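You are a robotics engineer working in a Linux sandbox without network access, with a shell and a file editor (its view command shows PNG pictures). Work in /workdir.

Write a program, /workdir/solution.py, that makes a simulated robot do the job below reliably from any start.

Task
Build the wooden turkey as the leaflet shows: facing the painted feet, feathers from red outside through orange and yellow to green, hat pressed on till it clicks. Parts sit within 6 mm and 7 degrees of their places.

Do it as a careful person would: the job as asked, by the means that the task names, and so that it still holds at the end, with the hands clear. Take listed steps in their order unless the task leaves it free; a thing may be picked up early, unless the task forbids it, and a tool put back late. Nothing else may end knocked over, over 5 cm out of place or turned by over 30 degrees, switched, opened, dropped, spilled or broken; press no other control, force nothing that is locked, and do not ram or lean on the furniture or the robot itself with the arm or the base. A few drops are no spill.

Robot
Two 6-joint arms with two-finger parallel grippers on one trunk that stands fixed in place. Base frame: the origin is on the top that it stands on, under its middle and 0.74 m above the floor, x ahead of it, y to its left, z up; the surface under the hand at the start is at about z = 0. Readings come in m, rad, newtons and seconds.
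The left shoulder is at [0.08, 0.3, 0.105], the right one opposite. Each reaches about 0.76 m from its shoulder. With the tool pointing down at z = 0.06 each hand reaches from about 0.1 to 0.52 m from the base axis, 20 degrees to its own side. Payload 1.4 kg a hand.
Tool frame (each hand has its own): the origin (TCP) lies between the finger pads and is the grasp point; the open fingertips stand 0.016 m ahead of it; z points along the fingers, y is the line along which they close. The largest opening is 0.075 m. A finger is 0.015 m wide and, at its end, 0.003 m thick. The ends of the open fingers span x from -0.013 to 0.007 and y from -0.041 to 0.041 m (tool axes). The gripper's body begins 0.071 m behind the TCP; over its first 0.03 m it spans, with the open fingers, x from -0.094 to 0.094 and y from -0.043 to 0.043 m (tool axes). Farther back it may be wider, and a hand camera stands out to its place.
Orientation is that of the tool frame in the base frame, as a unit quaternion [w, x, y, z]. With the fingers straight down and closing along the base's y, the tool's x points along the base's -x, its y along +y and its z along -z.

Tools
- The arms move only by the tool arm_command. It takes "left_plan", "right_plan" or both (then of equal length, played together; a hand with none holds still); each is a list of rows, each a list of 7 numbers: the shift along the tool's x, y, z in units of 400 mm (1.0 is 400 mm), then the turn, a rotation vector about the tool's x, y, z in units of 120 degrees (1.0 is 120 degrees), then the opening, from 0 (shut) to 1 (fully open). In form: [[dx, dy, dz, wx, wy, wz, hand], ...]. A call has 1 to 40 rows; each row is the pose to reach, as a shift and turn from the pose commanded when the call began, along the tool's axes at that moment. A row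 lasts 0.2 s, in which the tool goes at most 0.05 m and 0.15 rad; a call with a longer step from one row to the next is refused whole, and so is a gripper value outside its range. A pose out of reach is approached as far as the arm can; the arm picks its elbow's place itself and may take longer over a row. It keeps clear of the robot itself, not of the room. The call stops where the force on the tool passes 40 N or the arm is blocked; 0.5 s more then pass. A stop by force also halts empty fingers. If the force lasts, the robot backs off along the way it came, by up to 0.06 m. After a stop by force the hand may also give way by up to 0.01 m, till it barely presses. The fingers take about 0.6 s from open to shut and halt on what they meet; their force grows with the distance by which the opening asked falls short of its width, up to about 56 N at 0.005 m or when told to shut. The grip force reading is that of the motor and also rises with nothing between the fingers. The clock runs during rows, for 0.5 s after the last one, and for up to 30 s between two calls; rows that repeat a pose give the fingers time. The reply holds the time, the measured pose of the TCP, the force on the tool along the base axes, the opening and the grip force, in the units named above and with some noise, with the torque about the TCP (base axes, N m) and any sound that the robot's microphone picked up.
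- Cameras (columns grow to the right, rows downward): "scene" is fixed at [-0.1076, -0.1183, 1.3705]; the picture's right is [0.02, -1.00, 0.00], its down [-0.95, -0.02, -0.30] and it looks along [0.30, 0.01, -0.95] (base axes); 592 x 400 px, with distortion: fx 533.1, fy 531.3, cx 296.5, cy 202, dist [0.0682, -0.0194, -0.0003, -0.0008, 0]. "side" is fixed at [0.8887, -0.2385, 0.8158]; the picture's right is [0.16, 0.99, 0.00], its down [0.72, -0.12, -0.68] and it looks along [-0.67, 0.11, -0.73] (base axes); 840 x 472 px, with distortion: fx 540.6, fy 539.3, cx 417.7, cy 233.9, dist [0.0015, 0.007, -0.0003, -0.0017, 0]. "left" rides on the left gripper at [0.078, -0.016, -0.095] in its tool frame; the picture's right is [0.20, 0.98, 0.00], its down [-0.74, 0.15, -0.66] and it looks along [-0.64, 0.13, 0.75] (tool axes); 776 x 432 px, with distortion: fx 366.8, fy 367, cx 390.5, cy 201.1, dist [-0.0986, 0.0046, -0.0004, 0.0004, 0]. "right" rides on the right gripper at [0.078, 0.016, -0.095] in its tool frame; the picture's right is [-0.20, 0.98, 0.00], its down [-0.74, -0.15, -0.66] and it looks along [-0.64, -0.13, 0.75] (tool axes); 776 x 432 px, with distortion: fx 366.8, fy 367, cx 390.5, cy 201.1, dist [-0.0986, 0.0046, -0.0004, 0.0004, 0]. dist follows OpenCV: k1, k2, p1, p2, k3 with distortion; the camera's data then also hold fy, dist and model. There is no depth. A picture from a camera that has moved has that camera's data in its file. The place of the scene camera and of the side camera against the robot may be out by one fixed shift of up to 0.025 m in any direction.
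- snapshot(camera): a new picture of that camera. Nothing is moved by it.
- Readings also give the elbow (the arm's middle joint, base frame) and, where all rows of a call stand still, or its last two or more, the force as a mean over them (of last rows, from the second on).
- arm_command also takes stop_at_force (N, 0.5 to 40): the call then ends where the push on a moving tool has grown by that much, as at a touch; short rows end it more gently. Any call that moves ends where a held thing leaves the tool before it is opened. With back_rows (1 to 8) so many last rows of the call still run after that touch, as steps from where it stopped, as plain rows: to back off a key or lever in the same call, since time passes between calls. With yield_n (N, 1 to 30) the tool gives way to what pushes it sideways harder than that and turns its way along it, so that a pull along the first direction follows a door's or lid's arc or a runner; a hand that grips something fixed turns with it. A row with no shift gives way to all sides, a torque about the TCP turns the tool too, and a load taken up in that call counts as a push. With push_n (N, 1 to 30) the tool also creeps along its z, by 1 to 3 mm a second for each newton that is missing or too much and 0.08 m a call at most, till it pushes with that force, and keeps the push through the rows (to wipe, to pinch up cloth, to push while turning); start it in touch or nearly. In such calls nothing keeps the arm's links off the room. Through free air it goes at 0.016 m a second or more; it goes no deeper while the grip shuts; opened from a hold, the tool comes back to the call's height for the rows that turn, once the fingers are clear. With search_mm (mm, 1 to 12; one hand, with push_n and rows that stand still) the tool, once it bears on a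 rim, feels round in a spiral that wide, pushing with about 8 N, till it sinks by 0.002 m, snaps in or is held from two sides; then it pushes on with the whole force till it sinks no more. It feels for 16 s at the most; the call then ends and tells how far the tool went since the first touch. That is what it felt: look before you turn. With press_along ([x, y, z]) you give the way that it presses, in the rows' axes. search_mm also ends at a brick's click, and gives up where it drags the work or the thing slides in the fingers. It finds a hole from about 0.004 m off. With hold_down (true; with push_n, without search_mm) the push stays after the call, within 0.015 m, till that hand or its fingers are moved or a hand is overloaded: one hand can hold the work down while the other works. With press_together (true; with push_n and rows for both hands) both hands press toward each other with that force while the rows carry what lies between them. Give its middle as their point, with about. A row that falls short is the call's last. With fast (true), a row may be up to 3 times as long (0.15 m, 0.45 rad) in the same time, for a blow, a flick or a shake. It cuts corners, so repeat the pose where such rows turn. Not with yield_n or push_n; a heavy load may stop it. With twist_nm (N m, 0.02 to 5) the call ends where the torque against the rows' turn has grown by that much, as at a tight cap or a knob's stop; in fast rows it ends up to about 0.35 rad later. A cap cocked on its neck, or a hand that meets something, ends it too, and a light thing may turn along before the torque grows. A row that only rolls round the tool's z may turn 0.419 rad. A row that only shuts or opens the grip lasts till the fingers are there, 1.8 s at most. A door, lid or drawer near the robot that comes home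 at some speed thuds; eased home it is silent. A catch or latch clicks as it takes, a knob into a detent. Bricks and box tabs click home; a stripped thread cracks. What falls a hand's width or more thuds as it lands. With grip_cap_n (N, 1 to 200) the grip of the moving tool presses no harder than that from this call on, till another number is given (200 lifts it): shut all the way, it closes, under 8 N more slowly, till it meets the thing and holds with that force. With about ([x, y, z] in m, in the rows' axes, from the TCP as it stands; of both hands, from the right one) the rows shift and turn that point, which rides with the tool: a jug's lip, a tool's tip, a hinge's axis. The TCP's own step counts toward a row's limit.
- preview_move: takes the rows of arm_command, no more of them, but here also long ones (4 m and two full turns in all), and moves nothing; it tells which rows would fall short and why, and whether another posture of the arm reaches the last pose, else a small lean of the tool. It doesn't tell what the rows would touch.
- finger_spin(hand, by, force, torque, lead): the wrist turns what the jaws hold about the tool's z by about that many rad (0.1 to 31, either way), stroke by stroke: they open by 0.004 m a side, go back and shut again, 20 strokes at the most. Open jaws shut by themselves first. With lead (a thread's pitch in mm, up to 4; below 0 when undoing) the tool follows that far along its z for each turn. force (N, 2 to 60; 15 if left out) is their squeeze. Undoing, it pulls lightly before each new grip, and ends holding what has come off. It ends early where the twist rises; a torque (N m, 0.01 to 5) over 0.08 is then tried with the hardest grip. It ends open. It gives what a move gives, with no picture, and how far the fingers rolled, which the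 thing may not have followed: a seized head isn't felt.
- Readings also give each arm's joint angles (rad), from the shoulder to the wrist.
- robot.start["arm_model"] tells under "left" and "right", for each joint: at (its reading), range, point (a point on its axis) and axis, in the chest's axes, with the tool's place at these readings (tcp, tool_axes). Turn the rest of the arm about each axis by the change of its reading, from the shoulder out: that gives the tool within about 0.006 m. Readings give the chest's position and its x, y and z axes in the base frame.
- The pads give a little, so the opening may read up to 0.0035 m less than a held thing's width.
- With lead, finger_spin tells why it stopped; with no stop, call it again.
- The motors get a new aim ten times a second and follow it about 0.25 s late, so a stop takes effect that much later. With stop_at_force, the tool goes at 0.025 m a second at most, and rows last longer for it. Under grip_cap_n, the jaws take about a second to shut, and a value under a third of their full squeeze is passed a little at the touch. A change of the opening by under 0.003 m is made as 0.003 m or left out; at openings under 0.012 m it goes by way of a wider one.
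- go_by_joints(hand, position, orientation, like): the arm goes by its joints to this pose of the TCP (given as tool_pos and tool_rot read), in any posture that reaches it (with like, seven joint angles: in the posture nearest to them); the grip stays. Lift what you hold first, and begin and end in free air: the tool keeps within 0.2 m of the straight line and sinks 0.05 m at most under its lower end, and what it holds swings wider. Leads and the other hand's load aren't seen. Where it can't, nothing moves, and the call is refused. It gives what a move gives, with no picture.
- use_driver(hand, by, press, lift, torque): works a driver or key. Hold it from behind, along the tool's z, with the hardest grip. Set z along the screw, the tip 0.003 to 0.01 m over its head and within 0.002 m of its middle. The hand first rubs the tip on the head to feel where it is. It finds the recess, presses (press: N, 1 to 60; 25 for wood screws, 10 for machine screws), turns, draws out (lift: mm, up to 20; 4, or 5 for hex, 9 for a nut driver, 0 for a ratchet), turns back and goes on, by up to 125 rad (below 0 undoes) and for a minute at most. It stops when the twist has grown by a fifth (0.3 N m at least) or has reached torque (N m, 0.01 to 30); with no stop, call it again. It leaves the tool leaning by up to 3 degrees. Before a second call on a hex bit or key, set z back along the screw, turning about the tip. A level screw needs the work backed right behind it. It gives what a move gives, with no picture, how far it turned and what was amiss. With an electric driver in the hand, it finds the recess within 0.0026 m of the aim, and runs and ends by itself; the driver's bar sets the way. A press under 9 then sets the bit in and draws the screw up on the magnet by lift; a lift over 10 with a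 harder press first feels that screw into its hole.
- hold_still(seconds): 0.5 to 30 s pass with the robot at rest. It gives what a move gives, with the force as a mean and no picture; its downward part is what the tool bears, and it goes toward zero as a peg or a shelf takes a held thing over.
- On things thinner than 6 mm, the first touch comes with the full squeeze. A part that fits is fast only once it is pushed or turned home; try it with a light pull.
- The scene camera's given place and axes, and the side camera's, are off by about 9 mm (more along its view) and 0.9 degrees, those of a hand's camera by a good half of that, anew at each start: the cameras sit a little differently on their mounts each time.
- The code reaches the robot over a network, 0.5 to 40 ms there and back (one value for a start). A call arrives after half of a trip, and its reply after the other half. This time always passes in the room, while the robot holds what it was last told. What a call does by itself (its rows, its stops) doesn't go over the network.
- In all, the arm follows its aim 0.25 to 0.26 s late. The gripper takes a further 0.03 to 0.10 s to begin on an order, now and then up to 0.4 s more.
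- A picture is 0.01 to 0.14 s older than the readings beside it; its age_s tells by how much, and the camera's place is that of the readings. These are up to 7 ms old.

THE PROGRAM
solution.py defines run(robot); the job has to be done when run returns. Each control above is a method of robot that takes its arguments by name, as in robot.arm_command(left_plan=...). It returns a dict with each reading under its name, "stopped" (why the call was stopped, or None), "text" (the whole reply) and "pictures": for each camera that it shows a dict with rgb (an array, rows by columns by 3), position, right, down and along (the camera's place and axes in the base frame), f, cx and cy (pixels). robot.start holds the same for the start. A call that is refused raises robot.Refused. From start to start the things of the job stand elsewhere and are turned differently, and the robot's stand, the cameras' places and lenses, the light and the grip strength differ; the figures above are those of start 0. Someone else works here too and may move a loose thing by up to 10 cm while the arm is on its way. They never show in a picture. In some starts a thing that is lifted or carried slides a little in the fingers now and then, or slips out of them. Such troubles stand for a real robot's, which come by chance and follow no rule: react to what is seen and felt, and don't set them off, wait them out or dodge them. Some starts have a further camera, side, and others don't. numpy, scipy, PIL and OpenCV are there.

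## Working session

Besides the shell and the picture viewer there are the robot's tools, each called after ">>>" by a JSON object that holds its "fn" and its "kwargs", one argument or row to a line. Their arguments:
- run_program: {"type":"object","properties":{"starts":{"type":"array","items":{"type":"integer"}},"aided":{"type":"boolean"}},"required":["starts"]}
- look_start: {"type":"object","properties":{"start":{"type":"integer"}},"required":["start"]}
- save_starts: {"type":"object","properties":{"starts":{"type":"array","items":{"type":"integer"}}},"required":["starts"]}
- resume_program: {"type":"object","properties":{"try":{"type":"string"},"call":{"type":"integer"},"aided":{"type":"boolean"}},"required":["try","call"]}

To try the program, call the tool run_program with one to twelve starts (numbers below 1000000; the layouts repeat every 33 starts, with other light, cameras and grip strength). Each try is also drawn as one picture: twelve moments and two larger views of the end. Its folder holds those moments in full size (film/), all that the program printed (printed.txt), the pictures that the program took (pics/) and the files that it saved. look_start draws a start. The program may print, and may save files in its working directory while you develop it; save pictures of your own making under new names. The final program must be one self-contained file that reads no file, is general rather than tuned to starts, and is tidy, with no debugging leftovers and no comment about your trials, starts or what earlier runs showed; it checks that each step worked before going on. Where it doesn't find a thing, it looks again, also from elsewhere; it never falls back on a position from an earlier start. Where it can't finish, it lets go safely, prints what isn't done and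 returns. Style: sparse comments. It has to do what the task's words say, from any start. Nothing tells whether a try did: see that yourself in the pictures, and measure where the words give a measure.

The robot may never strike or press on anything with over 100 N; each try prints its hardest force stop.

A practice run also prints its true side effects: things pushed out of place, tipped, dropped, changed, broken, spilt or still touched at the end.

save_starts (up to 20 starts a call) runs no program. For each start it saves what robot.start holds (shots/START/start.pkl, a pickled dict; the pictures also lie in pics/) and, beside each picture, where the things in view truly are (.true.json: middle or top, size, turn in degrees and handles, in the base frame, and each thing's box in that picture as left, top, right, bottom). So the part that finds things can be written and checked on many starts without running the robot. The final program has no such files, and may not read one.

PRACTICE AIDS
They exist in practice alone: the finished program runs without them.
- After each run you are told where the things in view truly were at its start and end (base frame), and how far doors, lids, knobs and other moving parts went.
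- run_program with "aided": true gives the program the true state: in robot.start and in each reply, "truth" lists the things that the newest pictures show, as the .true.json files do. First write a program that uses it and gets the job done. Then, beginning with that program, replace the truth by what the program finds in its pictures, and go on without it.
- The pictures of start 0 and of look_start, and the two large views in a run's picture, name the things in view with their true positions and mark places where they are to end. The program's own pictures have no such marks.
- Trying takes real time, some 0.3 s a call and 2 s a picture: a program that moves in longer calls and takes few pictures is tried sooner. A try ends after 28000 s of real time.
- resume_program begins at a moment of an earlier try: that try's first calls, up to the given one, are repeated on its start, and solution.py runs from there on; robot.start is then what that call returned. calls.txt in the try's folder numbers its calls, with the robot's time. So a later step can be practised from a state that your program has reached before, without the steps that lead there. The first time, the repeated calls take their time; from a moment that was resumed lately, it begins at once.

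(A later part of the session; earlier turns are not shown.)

```bash
cd /workdir; cat src/j_seek.py; cat src/k_job.py
```

```text
from i_pilot import *

# ---------------------------------------------------------------- keeping track of things


class Seeker(Pilot):
    """Finds things, at the start and when they are no longer where they were."""

    def __init__(self, robot):
        super().__init__(robot)
        self.fixed_cameras = [name for name in self.world.cameras if name not in HANDS]
        self.surveyed = False

    def scan(self, view):
        """Search a view for what is missing or not where it was."""
        finder = Finder(self.world, view, self.surveyed)
        finder.find_missing()
        for thing in self.world.known():
            if self.seen[thing] is False and not isinstance(thing.parent, Arm) and not self.world.track_closely(view, thing):
                if not finder.find(thing, 0.75):
                    thing.found = thing.misses < 2
            elif thing.parent is None and thing.kind.grasps and (thing.ill_fitting or self.seen[thing] and finder.taken(thing, thing.pose())):
                thing.ill_fitting = False
                finder.find(thing, 0.75)

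    def overview(self):
        for hand in HANDS:
            self.park(hand)
        for camera in self.fixed_cameras:
            self.scan(self.look(camera))

    def look_at(self, point, hands=None, near=0.28, merit=None):
        """Search around a point with the first of these hands that can see it, else with the nearer one."""
        for hand in hands or sorted(HANDS, key=lambda h: bool(self.arms[h].held) + np.linalg.norm(point - FOOT[h])):
            self.park(other_hand(hand))
            if self.visit(hand, self.viewpoint(hand, point, near, 1.6 * near, merit)):
                self.scan(self.look(hand))
                return True
        return False

    def survey(self):
        world = self.world
        for camera in self.fixed_cameras:
            view = world.view_of(camera, self.robot.start["pictures"][camera])
            self.seen = world.observe(view)
            self.scan(view)
        for hand, arm in self.arms.items():
            raised = arm.angles() - 0.55 * np.eye(6)[1]
            self.follow(hand, [between(arm.angles(), raised), between(raised, PARKED)], 0.035)
        self.overview()
        for hand in HANDS:
            for target in sorted((t for t in world.things[:3] if t.found), key=lambda t: np.linalg.norm(t.middle() - FOOT[hand]))[:2]:
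                self.look_at(target.middle(), [hand])
        self.surveyed = True

    def confirm(self, things, views=4):
        """Look at things from changing sides until each has been seen or is given up as lost."""
        for attempt in range(views):
            things = [t for t in things if t.known()]
            if not things:
                break
            side = unit(self.world.rng.normal(size=3) * [1, 1, 0] * (1 if attempt else 0.5) - Z)
            if self.look_at(np.mean([t.middle() for t in things], 0), near=0.22, merit=lambda sight: 2 * sight @ side):
                things = [t for t in things if not self.seen[t]]
        return things

    def hunt(self, enough, near):
        """Search the table, from a point outward, until enough() holds."""
        self.overview()
        spots = [np.array([x, y, 0.02]) for x in (0.12, 0.33, 0.52) for y in np.arange(-0.7, 0.71, 0.2)]
        edges = Space(self.world, "left").edges
        spots = [s for s in spots if edges[0] < s[1] < edges[1]]
        for spot in [near * [1, 1, 0] + 0.02 * Z] + sorted(spots, key=lambda s: np.linalg.norm(s - near)):
            if enough():
                break
            self.look_at(spot)
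from j_seek import *

# ---------------------------------------------------------------- the job

ASIDES = ((0, 0), (0, 0), (0, 1.2), (0, -1.2), (1.2, 0), (-1.2, 0), (0, 0))
LEANS = ((0, 0), (0, 0), (1.5, 0), (-1.5, 0), (0, 2.5), (0, -2.5))
GROUNDING = 0.0045
TRIES_PER_STEP = 10


def strayed(A, B, thing, mm, degrees):
    """Is the thing's pose B that far from A?"""
    middles = [apply(T, thing.shape.middle) for T in (A, B)]
    return np.linalg.norm(middles[0] - middles[1]) > mm / 1000 or gap(A, B)[1] > rad(degrees)


class Builder(Seeker):
    def __init__(self, robot):
        super().__init__(robot)
        self.steps = build_steps(self.world)
        self.way_out = dict.fromkeys(HANDS)
        self.hat_clicked, self.trying = False, []

    # ---- taking

    def back_out(self, hand, pace=0.01):
        """Leave a tight place by the way noted on going in."""
        if self.way_out[hand]:
            (opening, goal), self.way_out[hand] = self.way_out[hand], None
            if not self.arms[hand].held and opening:
                self.set_fingers(hand, opening)
            self.slide(hand, goal, pace=pace, roughly=True)

    def reach_for(self, thing, hold):
        """Go to a part and put the open fingers around it, by the cameras of the hands there."""
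        hand, arm, planned, name = hold.hand, self.arms[hold.hand], thing.pose(), thing.name
        eyes = [other_hand(hand), hand] if isinstance(thing.parent, Arm) else [hand]
        self.set_fingers(hand, hold.opening)
        self.travel(hand, self.angles_for(hand, shifted(hold.tool(planned), hold.back)))
        self.way_out[hand] = hold.opening, arm.pose()
        for share in (1, 0.35, 0, 0, 0):
            if share < 1:
                self.slide(hand, shifted(hold.tool(thing.pose()), hold.back * share), pace=0.01 if share else 0.006)
            seen = self.sees(thing, eyes)
            self.world.sort_feathers()
            if seen is False or thing.name != name or strayed(planned, thing.pose(), thing, 15, 12 if name != "hat" else 90):
                raise Mishap(f"the {name} is not as it was thought to be")
            if gap(arm.pose(), hold.tool(thing.pose()))[0] < 0.0025:
                break

    def close_on(self, thing, hold):
        """Shut the fingers on a part and hang it on that hand."""
        hand, arm = hold.hand, self.arms[hold.hand]
        self.set_fingers(hand, 0)
        if abs(arm.width - hold.grasp.width + 0.0015) > 0.0035:
            thing.misses += 1
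            raise Mishap(f"the fingers shut to {arm.width * 1000:.0f} mm on the {thing.name}")
        thing.rebase(arm, hold.turn)
        arm.held, arm.grasp = thing, hold.grasp
        A = adjoint(inv(thing.local))
        skewed = math.degrees(min(gap(hold.turn, t)[1] for t in thing.kind.turns))
        thing.loosen(A @ spread(np.array([0.4, 2.5, 0.4]) + skewed / 5, np.array([2.5, 0.8, 2.5]) + skewed / 3) @ A.T)
        self.centre_in_hand(arm)

    def centre_in_hand(self, arm):
        """A gripped part lies midway between the pads and square to them."""
        thing, G = arm.held, arm.grasp.pose
        off = unstep(thing.local @ G)
        square = step(off * [1, 0, 1, 0, 1, 0]) @ inv(G)
        lean = 0.3 if abs(G[1, 1]) > 0.9 and thing.name != "hat" else 3.0
        A = adjoint(thing.local)
        H = A.T @ np.diag([0, 1 / 0.0002 ** 2, 0, 1 / rad(lean) ** 2, 0, 1 / rad(lean) ** 2]) @ A
        self.world.belief.update(arm, thing, square, H)

    def pick(self, thing, hold):
        hand, site = hold.hand, site_of(thing)
        self.trying = [(hand, hold.tool(site.pose))]
        self.make_way(hand, *(shifted(hold.tool(site.pose), away) for away in (0, hold.back, site.axis * site.rise)))
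        self.reach_for(thing, hold)
        site, holder = site_of(thing), thing.parent
        if hold.grasp.shallow and not holder:
            self.slide(hand, shifted(hold.tool(site.pose), -GROUNDING * Z), pace=0.003, touching=True)
        self.close_on(thing, hold)
        self.way_out[hand] = None, shifted(self.arms[hand].pose(), site.axis * site.rise)
        if holder:
            self.draw_out(hand, site, holder)
        else:
            self.back_out(hand, 0.007)
        self.check_held(hand)

    def draw_out(self, hand, site, holder):
        """Pull a part from its socket. A part that leans binds there and lifts the holder, which weighs the hand down."""
        arm = self.arms[hand]
        thing, pivot = arm.held, pose(-Z * arm.held.kind.tenon / 2)
        seat = (thing.pose() @ pivot)[:3, 3]
        for lean in LEANS:
            now = thing.pose() @ pivot
            upright = frame(now[:3, 3] + site.axis * (site.axis @ (seat - now[:3, 3])), site.axis, now[:3, 1])
            start = upright @ pose(R=rot(np.radians([*lean, 0]))) @ inv(pivot) @ inv(thing.local)
            out = shifted(start, site.axis * site.rise)
            self.slide(hand, start, out, pace=0.006, touching=True)
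            if self.shortfall(hand, out, site.axis) > 0.005:
                self.slide(hand, shifted(out, site.axis * 0.008), pace=0.006, touching=True)
            if self.shortfall(hand, out, site.axis) < 0.005 and self.reply[hand + "_wrist_force"] @ site.axis > -4.5 - 10 * thing.kind.mass:
                self.way_out[hand] = None
                return
            for shaken in holder.chain():
                shaken.loosen(shaken.leeway())
        self.slide(hand, start, pace=0.006, touching=True)
        arm.held = None
        thing.rebase(holder)
        self.way_out[hand] = arm.grasp.width + 0.01, arm.pose() @ pose(-STANDOFF * Z)
        raise Mishap(f"the {thing.name} sticks in the {holder.name}")

    def shortfall(self, hand, goal, axis):
        return (goal[:3, 3] - self.arms[hand].pose()[:3, 3]) @ axis

    def check_held(self, hand):
        thing = self.arms[hand].held
        if self.sees(thing, [hand]) is False:
            raise Mishap(f"the {thing.name} does not sit in the fingers as it should")

    def nudge(self, thing):
        """Push a loose part that cannot be gripped as it lies."""
        push, planned = shove(self.world, thing), thing.pose()
        if push is None:
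            return
        hand, start, way, end = push
        self.set_fingers(hand, 0)
        self.make_way(hand, start, shifted(start, way))
        self.travel(hand, self.angles_for(hand, shifted(start, POKE_HEIGHT * Z)))
        if self.sees(thing, [hand]) is False or strayed(planned, thing.pose(), thing, 10, 10):
            return
        start = shifted(start, thing.middle() - apply(planned, thing.shape.middle) - 0.002 * Z)
        self.way_out[hand] = None, shifted(start, way + POKE_HEIGHT * Z)
        thing.mislay(end)
        self.slide(hand, shifted(start, 0.02 * Z), start, pace=0.005, touching=True)
        self.slide(hand, shifted(start, way + 0.016 * unit(way)), pace=0.005, touching=True)
        self.back_out(hand)
        self.look_at(thing.middle(), near=0.22)

    def hand_over(self, thing, meeting):
        giver, taker = self.arms[meeting.giver.hand], meeting.taker
        self.make_way(giver.hand, meeting.site @ inv(thing.local))
        self.travel(giver.hand, self.angles_for(giver.hand, meeting.site @ inv(thing.local)))
        taker.back = -STANDOFF * taker.tool(thing.pose())[:3, 2]
        self.reach_for(thing, taker)
        self.close_on(thing, taker)
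        giver.held, self.way_out[taker.hand] = None, None
        self.way_out[giver.hand] = giver.grasp.width + HANDOVER_GAPE, giver.pose() @ pose(-STANDOFF * Z)
        self.back_out(giver.hand)
        self.check_held(taker.hand)

    # ---- setting in

    def tip_offset(self, step, thing):
        """Where the tip of the part's tenon is, from the middle of the socket's mouth."""
        return apply(inv(step.pose()) @ thing.pose(), -Z * thing.kind.tenon) + Z * (thing.kind.tenon - thing.kind.depth)

    def tip_doubt(self, step, thing):
        A = (inv(step.pose()) @ thing.pose())[:3, :3] @ adjoint(pose(Z * thing.kind.tenon))[:3]
        return A @ self.world.belief.doubt(step.owner, thing) @ A.T

    def helper_view(self, step, hand, unsure):
        """Let the free hand's camera see the socket across the direction that is least sure."""
        T = step.pose()
        return self.visit(hand, self.viewpoint(hand, apply(T, 0.012 * Z), 0.17, 0.3, lambda sight: (
            1.5 * np.abs(sight @ T[:3, 1]) - 3 * np.abs(sight @ T[:3, :2] @ unsure))))

    def seat(self, step, thing, hold):
        """Bring the tenon over the socket by sight and push it home; lift and aim anew where it meets the rim."""
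        hand, arm, depth = hold.hand, self.arms[hold.hand], thing.kind.depth
        eyes, misses, socket, in_hand = [hand], 0, step.pose(), thing.local

        def tool(height, aside=(0, 0)):
            return step.pose() @ pose([*aside, height + depth]) @ hold.turn @ inv(thing.local)

        def watch():
            for eye in eyes:
                self.look(eye)
            self.way_out[hand] = None, tool(HOVER)
            if thing.misses or step.owner.misses or strayed(socket, step.pose(), thing, 15, 12) or strayed(in_hand, thing.local, thing, 8, 8):
                raise Mishap(f"the {thing.name} or its place has shifted")
            return self.tip_offset(step, thing)

        def sinks(aside):
            for height in (-0.004, -0.008):
                for radius in (0, 0.0015, 0.003):
                    ring = [tool(height, aside + radius * np.array([math.cos(a), math.sin(a)])) for a in np.arange(9 if radius else 0) * math.pi / 4]
                    self.slide(hand, *ring, tool(height, aside), pace=0.0015 if radius else 0.0025, touching=True)
                    if self.tip_offset(step, thing)[2] < height + 0.003:
                        break
                else:
                    return False
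            return True

        self.trying = [(hand, tool(-depth))]
        self.make_way(hand, tool(HOVER), tool(-depth), shifted(tool(-depth), hold.back))
        self.travel(hand, self.angles_for(hand, tool(HOVER)))
        watch()
        self.clicked = False
        for attempt in range(24):
            doubts, ways = np.linalg.eigh(self.tip_doubt(step, thing)[:2, :2])
            if len(eyes) == 1 and (misses == 2 or attempt == 0 and doubts.sum() > 0.001 ** 2):
                eyes += [other_hand(hand)] * self.helper_view(step, other_hand(hand), ways[:, 1])
            aside = np.array(ASIDES[misses % len(ASIDES)]) / 1000
            self.slide(hand, tool(0.011, aside), tool(0.0025, aside), pace=0.003)
            allowed = 0.001 + 0.00005 * attempt
            if np.abs(self.tip_offset(step, thing)[:2] - aside).max() > 1.6 * allowed or np.abs(watch()[:2] - aside).max() > allowed:
                continue
            if sinks(aside):
                break
            misses += 1
            self.slide(hand, shifted(arm.pose(), 0.011 * step.pose()[:3, 2]), pace=0.006)
            for shaken in step.owner.chain():
                shaken.loosen(0.1 * shaken.leeway())
        else:
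            raise Mishap(f"the {thing.name} does not go in")
        for extra in (0.001, 0.004, 0.008):
            self.slide(hand, tool(-depth - extra), pace=0.004, touching=True)
            if thing.name == "hat":
                self.press_hat(hand, step)
            self.relax(hand)
            offset = watch()
            if offset[2] < 0.0025 - depth and (self.clicked or thing.name != "hat"):
                break
        if not self.clicked and (offset[2] > 0.005 - depth or np.abs(offset[:2]).max() > 0.004):
            raise Mishap(f"the {thing.name} does not go home")
        self.let_go(step, thing, hold)

    def press_hat(self, hand, step):
        for force in HAT_FORCES:
            if not self.clicked:
                self.press(hand, step.pose(), force)
        self.hat_clicked = self.clicked

    def let_go(self, step, thing, hold):
        hand, arm = hold.hand, self.arms[hold.hand]
        arm.held = None
        thing.stand_in(step.owner, step.socket)
        thing.loosen(spread(np.array([0, 0, 2]), 0))
        self.way_out[hand] = hold.opening, shifted(arm.pose(), hold.back)
        self.set_fingers(hand, hold.opening)
        self.make_way(hand, self.way_out[hand][1])
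        self.back_out(hand, 0.007)
        if not self.sees(thing, [hand]):
            self.confirm([thing])

    def set_down(self, arm):
        """Lay what the hand holds on a free spot of the table, as nearly at rest as the hand can."""
        thing, rng, count = arm.held, self.world.rng, 1500
        choice, tilt = rng.integers(0, len(thing.kind.rests), count), rng.uniform(0, 1.5, count) * rng.integers(0, 2, count)
        poses = np.array([shifted(lying(thing.shape, rot(Z * rng.uniform(0, 7)) @ rot(X * a) @ rot(Z * rng.uniform(0, 7)) @ thing.kind.rests[k][:3, :3]),
                                  [*FOOT[arm.hand][:2] + rng.uniform([0.15, -0.25], [0.42, 0.25]), 0.002]) for k, a in zip(choice, tilt)])
        reached = np.flatnonzero(arm.solve(poses @ inv(thing.local))[1] > 0.25)
        space, actual = Space(self.world, arm.hand, alone=True), Grasp(inv(thing.local), arm.grasp.width, 0)
        for k in reached[np.argsort((tilt + 0.3 * choice)[reached])]:
            if clearance([(thing.shape, poses[k:k + 1], 0)], space.obstacles()[1:], 0.04)[0] < 0.04:
                continue
            for hold in holds(self.world, Site(thing, poses[k]), arm.hand, [actual]):
                if np.allclose(hold.turn, np.eye(4)):
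                    self.make_way(arm.hand, hold.tool(poses[k]))
                    self.travel(arm.hand, self.angles_for(arm.hand, shifted(hold.tool(poses[k]), 0.03 * Z)))
                    self.slide(arm.hand, shifted(hold.tool(poses[k]), -0.003 * Z), pace=0.005, touching=True)
                    self.lose(arm)
                    self.way_out[arm.hand] = hold.opening, shifted(arm.pose(), hold.back)
                    self.back_out(arm.hand)
                    self.look_at(poses[k, :3, 3])
                    return
        raise Mishap(f"there is no place to put the {thing.name} down")

    # ---- the steps

    def lose(self, arm):
        thing, arm.held = arm.held, None
        thing.mislay(thing.pose())

    def holder(self):
        return next((arm for arm in self.arms.values() if arm.held), None)

    def spares(self, step):
        self.world.sort_feathers()
        placed = [s.part() for s in self.steps]
        return [t for t in self.world.named(step.name) if t.known() and t not in placed]

    def fetch(self, step):
        """Find a part for the step and pick it up."""
        if not step.owner.known():
            self.hunt(step.owner.known, step.owner.middle())
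        if not self.spares(step):
            lost = [t for t in self.world.named(step.name) if not t.known()]
            self.hunt(lambda: self.spares(step) or step.part(), (lost or [step.owner])[0].middle())
        for _ in range(4):
            self.confirm([t for t in self.spares(step) if not t.parent and t.looks < 2 or t.name == "head" and not t.face_votes], 1)
        if step.part():
            return
        if not step.owner.known() or not self.spares(step):
            step.failures += 3
            raise Mishap(f"the {step.name if step.owner.known() else step.owner.name} is not found")
        plan = step.route_from_rest(self.spares(step))
        if plan is None:
            self.confirm(self.spares(step) + [step.owner])
            for thing in [t for t in self.spares(step) if not t.parent and step.failures][:1]:
                self.nudge(thing)
            raise Mishap(f"no way is found to set in the {step.name}")
        self.pick(plan.thing, plan.first)

    def carry_out(self, step):
        if self.holder() and self.holder().held.name != step.name:
            self.look_at(step.pose()[:3, 3], near=0.22)
            if step.part():
                return
            self.set_down(self.holder())
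        if not self.holder():
            self.fetch(step)
        if self.holder() and not step.owner.known():
            self.hunt(step.owner.known, step.owner.middle())
        for _ in range(5):
            arm = self.holder()
            plan = arm and step.owner.known() and step.route_from_hand(arm)
            if not plan:
                break
            if plan.meetings:
                self.hand_over(arm.held, plan.meetings[0])
            else:
                self.seat(step, arm.held, plan.last)
        if self.holder():
            self.set_down(self.holder())
        if not step.part():
            raise Mishap(f"the {step.name} is not in its place")

    def recover(self, trouble):
        """Get the hands out of tight places and see how things stand."""
        for arm in self.arms.values():
            if arm.emptied():
                self.lose(arm)
        for arm in sorted(self.arms.values(), key=lambda a: bool(a.held)):
            self.back_out(arm.hand)
        if self.holder() and not isinstance(trouble, (NoWay, Barred)):
            self.measure_in_hand(self.holder())
        if self.doubted():
            for hand in HANDS:
                self.scan(self.look(hand))
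        doubted = self.doubted()
        if doubted or not all(t.found for t in self.world.things):
            self.overview()
            self.confirm(doubted)

    def doubted(self):
        return [t for t in self.world.known() if t.misses and not isinstance(t.parent, Arm)]

    def measure_in_hand(self, arm):
        """Show a part that may have slid in the fingers to the other hand's camera; put it down if it is not found."""
        thing, helper = arm.held, other_hand(arm.hand)
        self.park(arm.hand)
        self.visit(helper, self.viewpoint(helper, thing.middle(), 0.16, 0.3, lambda sight: 4 * np.abs(sight @ arm.pose()[:3, 1])))
        for size in (1, 4, 10):
            thing.loosen(size * thing.leeway())
            across, along = self.sees(thing, [helper]), self.sees(thing, [arm.hand])
            if across or across is None and along is not False:
                return
        self.set_down(arm)

    def open_steps(self):
        return [s for s in self.steps if not s.part()]

    def build(self):
        """Work through the leaflet until a last look finds every part in its place."""
        step, upset = self.steps[0], None
        for _ in range(150):
            try:
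                if upset:
                    self.recover(upset)
                upset = None
                if not self.open_steps():
                    self.confirm([s.part() for s in self.steps], 5)
                if not self.open_steps() or step.failures > TRIES_PER_STEP:
                    return
                step = self.open_steps()[0]
                self.carry_out(step)
            except (Mishap, self.robot.Refused) as trouble:
                print(f"{step.name}: {trouble}")
                self.world.failed_poses += self.trying
                step.failures, upset, self.trying = step.failures + 1, trouble, []
                if step.failures > 2 * TRIES_PER_STEP:
                    return

    def finish(self):
        """Empty the hands, take them clear and tell what is not done."""
        for _ in range(3):
            try:
                for hand in HANDS:
                    self.back_out(hand)
                if self.holder():
                    self.set_down(self.holder())
                for hand in HANDS:
                    self.park(hand)
                break
            except (Mishap, self.robot.Refused) as trouble:
                print(f"clearing the hands: {trouble}")
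        undone = [s.name for s in self.open_steps()] + ["the hat's click"] * (not self.hat_clicked)
        print("Not done: " + ", ".join(undone) if undone else "The turkey is built.")


def run(robot):
    builder = Builder(robot)
    try:
        builder.survey()
    except (Mishap, robot.Refused) as trouble:
        print(f"looking round: {trouble}")
    builder.build()
    builder.finish()
```

```bash
cd /workdir; cat src/e_world.py
```

```text
from d_vision import *

# ---------------------------------------------------------------- what is believed of the world

STATES = 220
FLEX = np.array([0, 2, 2, 8, 8, 8]) / 1000
DRIFT = np.array([2, 1.5, 1.5, 3, 3, 4]) / 1000
BACKLASH = 0.003


class Belief:
    """A Kalman filter over the errors of the arms, the cameras and the things."""

    def __init__(self):
        self.P, self.parts, self.used = np.zeros((STATES, STATES)), [], 0

    def allot(self, owner, cov):
        slot = slice(self.used, self.used + len(cov))
        self.used, self.P[slot, slot] = slot.stop, cov
        self.parts.append(owner)
        return slot

    def relative(self, base, node):
        """The pose of node in base, and the step in its own axes per change of the state."""
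        T = node.pose()
        return inv(base.pose()) @ T, adjoint(inv(T)) @ (node.slope() - base.slope())

    def doubt(self, base, node):
        J = self.relative(base, node)[1]
        return J @ self.P @ J.T

    def update(self, base, node, measured, H, pull=0):
        """Take in that node stands at the measured pose in base, with information H."""
        total = np.zeros(STATES)
        for _ in range(3):
            T, J = self.relative(base, node)
            PJ = self.P @ J.T
            gain = PJ @ np.linalg.inv(np.eye(6) + H @ J @ PJ)
            change = gain @ (H @ (unstep(inv(T) @ measured) + J @ total) + pull) - total
            for part in self.parts:
                part.correct(change[part.slot])
            total += change
            if np.abs(change).max() < 0.004:
                break
        self.P -= gain @ H @ PJ.T
        self.P = (self.P + self.P.T) / 2


class Node:
    """A pose that is known up to a small step, relative to a parent."""

    def __init__(self, belief, parent, local, cov):
        self.belief, self.parent, self.local = belief, parent, local
        self.slot = belief.allot(self, cov)

    def pose(self):
        return self.local if self.parent is None else self.parent.pose() @ self.local

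    def slope(self):
        J = np.zeros((6, STATES)) if self.parent is None else self.parent.slope()
        J[:, self.slot] = adjoint(self.pose())
        return J

    def correct(self, change):
        self.local = self.local @ step(change)

    def loosen(self, cov):
        self.belief.P[self.slot, self.slot] += cov

    def reset(self, parent, local, cov):
        self.parent, self.local = parent, local
        self.belief.P[self.slot] = self.belief.P[:, self.slot] = 0
        self.loosen(cov)

    def rebase(self, parent, relabel=np.eye(4)):
        """Hang the node on another parent where it is, perhaps with its axes turned by a symmetry."""
        T, J = self.belief.relative(parent, self)
        F = np.eye(STATES)
        F[self.slot] = adjoint(inv(relabel)) @ J
        self.belief.P = F @ self.belief.P @ F.T
        self.parent, self.local = parent, T @ relabel


class Arm:
    """An arm's tool frame, from its readings and what is learnt of their errors."""

    def __init__(self, belief, hand):
        self.hand, self.belief = hand, belief
        self.foot = Node(belief, None, pose(FOOT[hand]), spread(12, 0.9))
        self.errors = np.concatenate([np.zeros(6), FLEX, np.zeros(6)])
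        self.slot = belief.allot(self, np.diag(np.concatenate([[0.025] * 3, [0.045] * 3, 0.5 * FLEX, DRIFT]) ** 2))
        self.q, self.slack, self.torques = None, np.zeros(6), np.zeros(6)
        self.width, self.held, self.grasp, self.cached = OPENING, None, None, None

    def base(self):
        return self.foot.local @ pose(-FOOT[self.hand])

    def emptied(self):
        return self.held is not None and self.width < 0.002

    def read(self, tool, q):
        """Take in the readings of the tool's pose and of the joints, which are both rounded."""
        frames = link_frames(self.hand, q)
        weights = 0.0004 / np.array([0.0001] * 3 + [0.001] * 3)
        J = weights[:, None] * adjoint(inv(frames[6])) @ joint_twists(frames)
        q = q + np.linalg.solve(np.eye(6) + J.T @ J, J.T @ (weights * unstep(inv(frames[6]) @ tool)))
        moved = q - (q if self.q is None else self.q)
        self.q, self.cached = q, None
        self.torques = gravity_torques(link_frames(self.hand, q), self.held.kind.mass if self.held else 0)
        self.slack = self.slack_after(moved, self.torques)
        keep = np.exp(-np.abs(moved) / 0.15 - np.abs(moved).max() / 0.5)
        drift, P = np.arange(self.slot.stop - 6, self.slot.stop), self.belief.P
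        self.errors[12:] *= keep
        P[drift] *= keep[:, None]
        P[:, drift] *= keep
        P[drift, drift] += (1 - keep ** 2) * DRIFT ** 2

    def slack_after(self, moved, torques):
        return np.where(np.abs(torques) > 0.05, np.sign(torques) * BACKLASH, np.clip(self.slack - moved, -BACKLASH, BACKLASH))

    def bend(self, torques):
        return self.errors[:6] + self.errors[6:12] * torques + self.errors[12:]

    def angles(self):
        """The joints' true angles."""
        return self.q + self.bend(self.torques) + self.slack

    def frames(self, angles=None):
        if angles is not None:
            return self.base() @ link_frames(self.hand, angles)
        if self.cached is None:
            self.cached = self.frames(self.angles())
        return self.cached

    def pose(self):
        return self.frames()[6]

    def slope(self):
        J, twists = self.foot.slope(), joint_twists(self.frames())
        J[:, self.slot] = np.hstack([twists, twists * self.torques, twists])
        return J

    def correct(self, change):
        self.errors += change
        self.cached = None

    def loosen(self):
        drift = np.arange(self.slot.stop - 6, self.slot.stop)
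        self.belief.P[drift, drift] += (1.5 * DRIFT) ** 2

    def solve(self, T):
        """True joint angles for tool poses, and their room to the ends of both the joints and their readings."""
        q, room = inverse(self.hand, inv(self.base()) @ T)
        reading = q - self.errors[:6]
        return q, np.minimum(room, np.minimum(reading - Q_LOW, Q_HIGH - reading).min(-1))

    def shapes(self, angles=None):
        return arm_shapes(self.hand, self.frames(angles), self.width)


class Thing(Node):
    def __init__(self, belief, name):
        super().__init__(belief, None, np.eye(4), spread(0, 0))
        self.call(name)
        self.found, self.misses, self.socket = False, 0, None
        self.forget_looks()

    def call(self, name):
        self.name, self.kind, self.shape = name, KINDS[name], KINDS[name].shape

    def stand_in(self, holder, socket):
        self.socket = socket
        self.reset(holder, socket, self.play())

    def mislay(self, T):
        """The thing has to be found anew; it may be near T."""
        self.reset(None, T, spread(0, 0))
        self.found = False

    def forget_looks(self):
        self.looks, self.face_votes, self.tints, self.ill_fitting = 0, 0, np.zeros(len(FEATHERS)), False

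    def chain(self):
        """The thing and those that it stands in."""
        return [self] + (self.parent.chain() if isinstance(self.parent, Thing) else [])

    def known(self):
        return all(t.found for t in self.chain())

    def middle(self):
        return apply(self.pose(), self.shape.middle)

    def level_spread(self, T, mm, degrees, tilt=None):
        """Covariance of a slide and a turn on a level top, for the thing at T."""
        tilt = tilt or (self.kind.wobble if self.kind.grasps else 0.1)
        A = adjoint(inv(T) @ pose(apply(T, self.shape.middle)))
        return A @ spread(np.array([mm, mm, max(0.3, 0.2 * tilt)]), np.array([tilt, tilt, degrees])) @ A.T

    def play(self):
        """Covariance of the part's pose in a socket."""
        lean = np.array([1.0, 0.5, 0.4] if self.kind.mass > 0.1 else [2.0, 2.5, 2.5])
        A = adjoint(pose(-Z * self.kind.tenon / 2))
        return A @ spread(0.3, lean) @ A.T

    def leeway(self):
        """How far the thing may have been nudged or have slid unnoticed."""
        if self.parent is None:
            return self.level_spread(self.pose(), 8, 6)
        if isinstance(self.parent, Arm):
            A = adjoint(inv(self.local))
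            return A @ spread(np.array([4, 0.3, 4]), np.array([0.7, 8, 0.7])) @ A.T
        return 2 * self.play() + spread(np.array([0, 0, 1.5]), 0)


class World:
    def __init__(self, start):
        self.rng = np.random.default_rng(0)
        self.belief = belief = Belief()
        self.ground = Node(belief, None, np.eye(4), spread(0, 0))
        self.arms = {hand: Arm(belief, hand) for hand in HANDS}
        self.things = [Thing(belief, name) for name in
                       ("stand", "rack", "quiver", "leaflet", "tail", "body", "wing", "wing", "head", "hat", "green") + FEATHERS[:3] * 2]
        self.cameras, self.balance, self.failed_poses = {}, {}, []
        self.take_readings(start)
        for name, picture in start["pictures"].items():
            self.balance[name] = np.array([0.05, 0.05, 4.8, 1]) * 0.1
            view = View(name, picture, self.balance[name])
            if name not in HANDS:
                self.cameras[name] = Node(belief, None, view.given, spread(np.array([12, 12, 16]), 0.9))
                continue
            mount = inv(forward(name, self.arms[name].q)) @ view.given
            self.cameras[name] = Node(belief, self.arms[name], mount, spread(np.array([3.5, 3.5, 5]), 0.4))
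            self.see_fingers(view, self.arms[name])

    def named(self, name):
        return [t for t in self.things if t.name == name]

    def ill_fame(self, hand, T):
        """A cost for a pose of the tool like those at which something went wrong."""
        gaps = [gap(T, U) for h, U in self.failed_poses if h == hand]
        return sum(0.8 * math.exp(-(distance / 0.04) ** 2 - (angle / 0.5) ** 2) for distance, angle in gaps)

    def take_readings(self, reply):
        for hand, arm in self.arms.items():
            R = Rotation.from_quat(np.roll(reply[hand + "_tool_rot"], -1)).as_matrix()
            arm.read(pose(reply[hand + "_tool_pos"], R), joints_of(hand, reply[hand + "_joint angles"]))
            arm.width = reply[hand + "_gripper_width"]

    def view_of(self, name, picture):
        return View(name, picture, self.balance[name])

    def known(self):
        return [t for t in self.things if t.known()]

    def scene(self, name, without=None, C=None):
        """All that is known to be there, as shapes with poses in a camera; without a thing, or an arm's fingers."""
        C = inv(self.cameras[name].pose() if C is None else C)
        shapes = [(t.shape, t.pose()) for t in self.known() if t is not without] + [(POLE, np.eye(4))]
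        for hand, arm in self.arms.items():
            shapes += [(s, T) for s, T in arm.shapes()[6 * (arm is without):] if hand != name or s is not CAMERA[hand]]
            shapes.append((FOOT_SHAPE, arm.foot.local))
        return [(s, C @ T) for s, T in shapes]

    def see_fingers(self, view, arm):
        """A hand's own fingers tell how its camera sits, the other hand's how the two arms stand to each other."""
        camera = self.cameras[view.name]
        T, J = self.belief.relative(camera, arm)
        fit = Fit(view, both_fingers(round(arm.width, 3)), T, J @ self.belief.P @ J.T, self.scene(view.name, arm), self.rng)
        if fit.good(0.5) and fit.surprise < 30:
            self.take_in(camera, arm, fit, spread(0.5, 0.2))
        return fit

    def take_in(self, camera, node, fit, floor):
        soften = np.linalg.inv(np.eye(6) + fit.information @ floor)
        self.belief.update(camera, node, fit.pose, soften @ fit.information, soften @ fit.pull)

    def fit(self, view, thing):
        T, J = self.belief.relative(self.cameras[view.name], thing)
        return Fit(view, thing.shape, T, J @ self.belief.P @ J.T + spread(0.15, 0.1), self.scene(view.name, thing), self.rng)

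    def accept(self, view, thing, fit):
        self.take_in(self.cameras[view.name], thing, fit, spread(0.12, 0.12))
        thing.misses, thing.ill_fitting = 0, False
        thing.looks += view.name in HANDS and fit.size > 60
        if thing.name == "head":
            self.check_face(view, thing)
        if thing.name in FEATHERS and view.name in HANDS:
            outline = fit.outline
            inner = (outline.pixels(fit.pose) - 2.5 * outline.normal)[outline.hits & ~outline.marks]
            thing.tints += [view.read(view.layer(PAINTS.index(paint)), inner).sum() if len(inner) else 0 for paint in FEATHERS]
        return True

    def check_face(self, view, head):
        """The head's outline is the same from both sides; its pale eyes tell which is the face."""
        T, scene = inv(self.cameras[view.name].pose()) @ head.pose(), self.scene(view.name)
        for side in SIDES:
            P = apply(T @ face(7.9 * side), np.column_stack([np.vstack([EYE_WHITES, CHEEKS]), np.zeros(len(EYE_WHITES) + len(CHEEKS))]) / 1000)
            facing, px = -side * T[:3, 1] @ unit(P[0]), view.pixel(P)
            shown = view.inside(px) & (cast(P / P[:, 2:], scene)[0] > P[:, 2] - 0.002)
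            eyes, cheeks = (w[s] for w, s in zip(*(np.split(a, [len(EYE_WHITES)]) for a in (view.read(view.warmth, px), shown))))
            if facing < 0.35 or P[0, 2] < 0.03 or facing * view.f[0] / P[0, 2] < 600 or len(eyes) < 8 or len(cheeks) < 3:
                continue
            share = eyes.mean() / max(np.median(cheeks), 0.01)
            if np.median(cheeks) > 0.3 and not 0.62 < share < 0.85:
                head.face_votes = min(head.face_votes + (1 if (share < 0.7) == (side < 0) else -1), 4)
        if head.face_votes < 0:
            parent, head.face_votes = head.parent, 1
            head.rebase(parent or self.ground, HALF_TURN)
            head.parent = parent

    def sort_feathers(self):
        """Name the feathers by the colours that they have shown from close by."""
        feathers = [t for t in self.things if t.name in FEATHERS]
        names = [t.name for t in feathers]
        merit = [[t.tints[FEATHERS.index(n)] / (t.tints.sum() + 20) + 0.1 * (n == t.name) if t.found else 0 for n in names] for t in feathers]
        for i, j in zip(*linear_sum_assignment(merit, maximize=True)):
            feathers[i].call(names[j])

    def track_closely(self, view, thing):
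        fit = self.fit(view, thing)
        return fit.good(0.78) and fit.surprise < 16 and self.accept(view, thing, fit)

    def track_widely(self, view, thing, seen):
        """Look for a thing where it should be and around there. True: seen, False: missed, None: cannot tell."""
        fit, saved = self.fit(view, thing), self.belief.P.copy()
        for loose in thing.chain():
            if seen.get(loose):
                break
            loose.loosen(loose.leeway())
        second = self.fit(view, thing)
        better = second.support > fit.support + 0.1 and second.support * second.size > 1.08 * fit.support * fit.size + 4
        if second.good(0.65) and (better or fit.good() and fit.surprise > 25):
            return self.accept(view, thing, second)
        self.belief.P = saved
        if fit.good():
            return self.accept(view, thing, fit)
        thing.ill_fitting = fit.size > 80
        if fit.absent() and second.support < 0.6:
            thing.misses += 1
            return False
        return None

    def observe(self, view, only=None):
        """Track the things in view, those first that show most."""
        if view.name in HANDS and gap(*(arm.pose() for arm in self.arms.values()))[0] < 0.25:
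            self.see_fingers(view, self.arms[other_hand(view.name)])
        C = inv(self.cameras[view.name].pose())
        sizes = {t: Outline(view, t.shape, C @ t.pose(), self.scene(view.name, t)).weight.sum()
                 for t in self.known() if (t.name != "leaflet" if only is None else t in only)}
        things = sorted((t for t in sizes if sizes[t] >= 10), key=lambda t: -sizes[t])
        seen = {t: self.track_closely(view, t) for t in things}
        standing = [t for t in things if not isinstance(t.parent, Arm)]
        if view.name in HANDS and standing and not any(seen[t] for t in standing):
            self.arms[view.name].loosen()
        for thing in things:
            seen[thing] = seen[thing] or self.track_widely(view, thing, seen)
        return {t: seen.get(t) for t in self.things}
```

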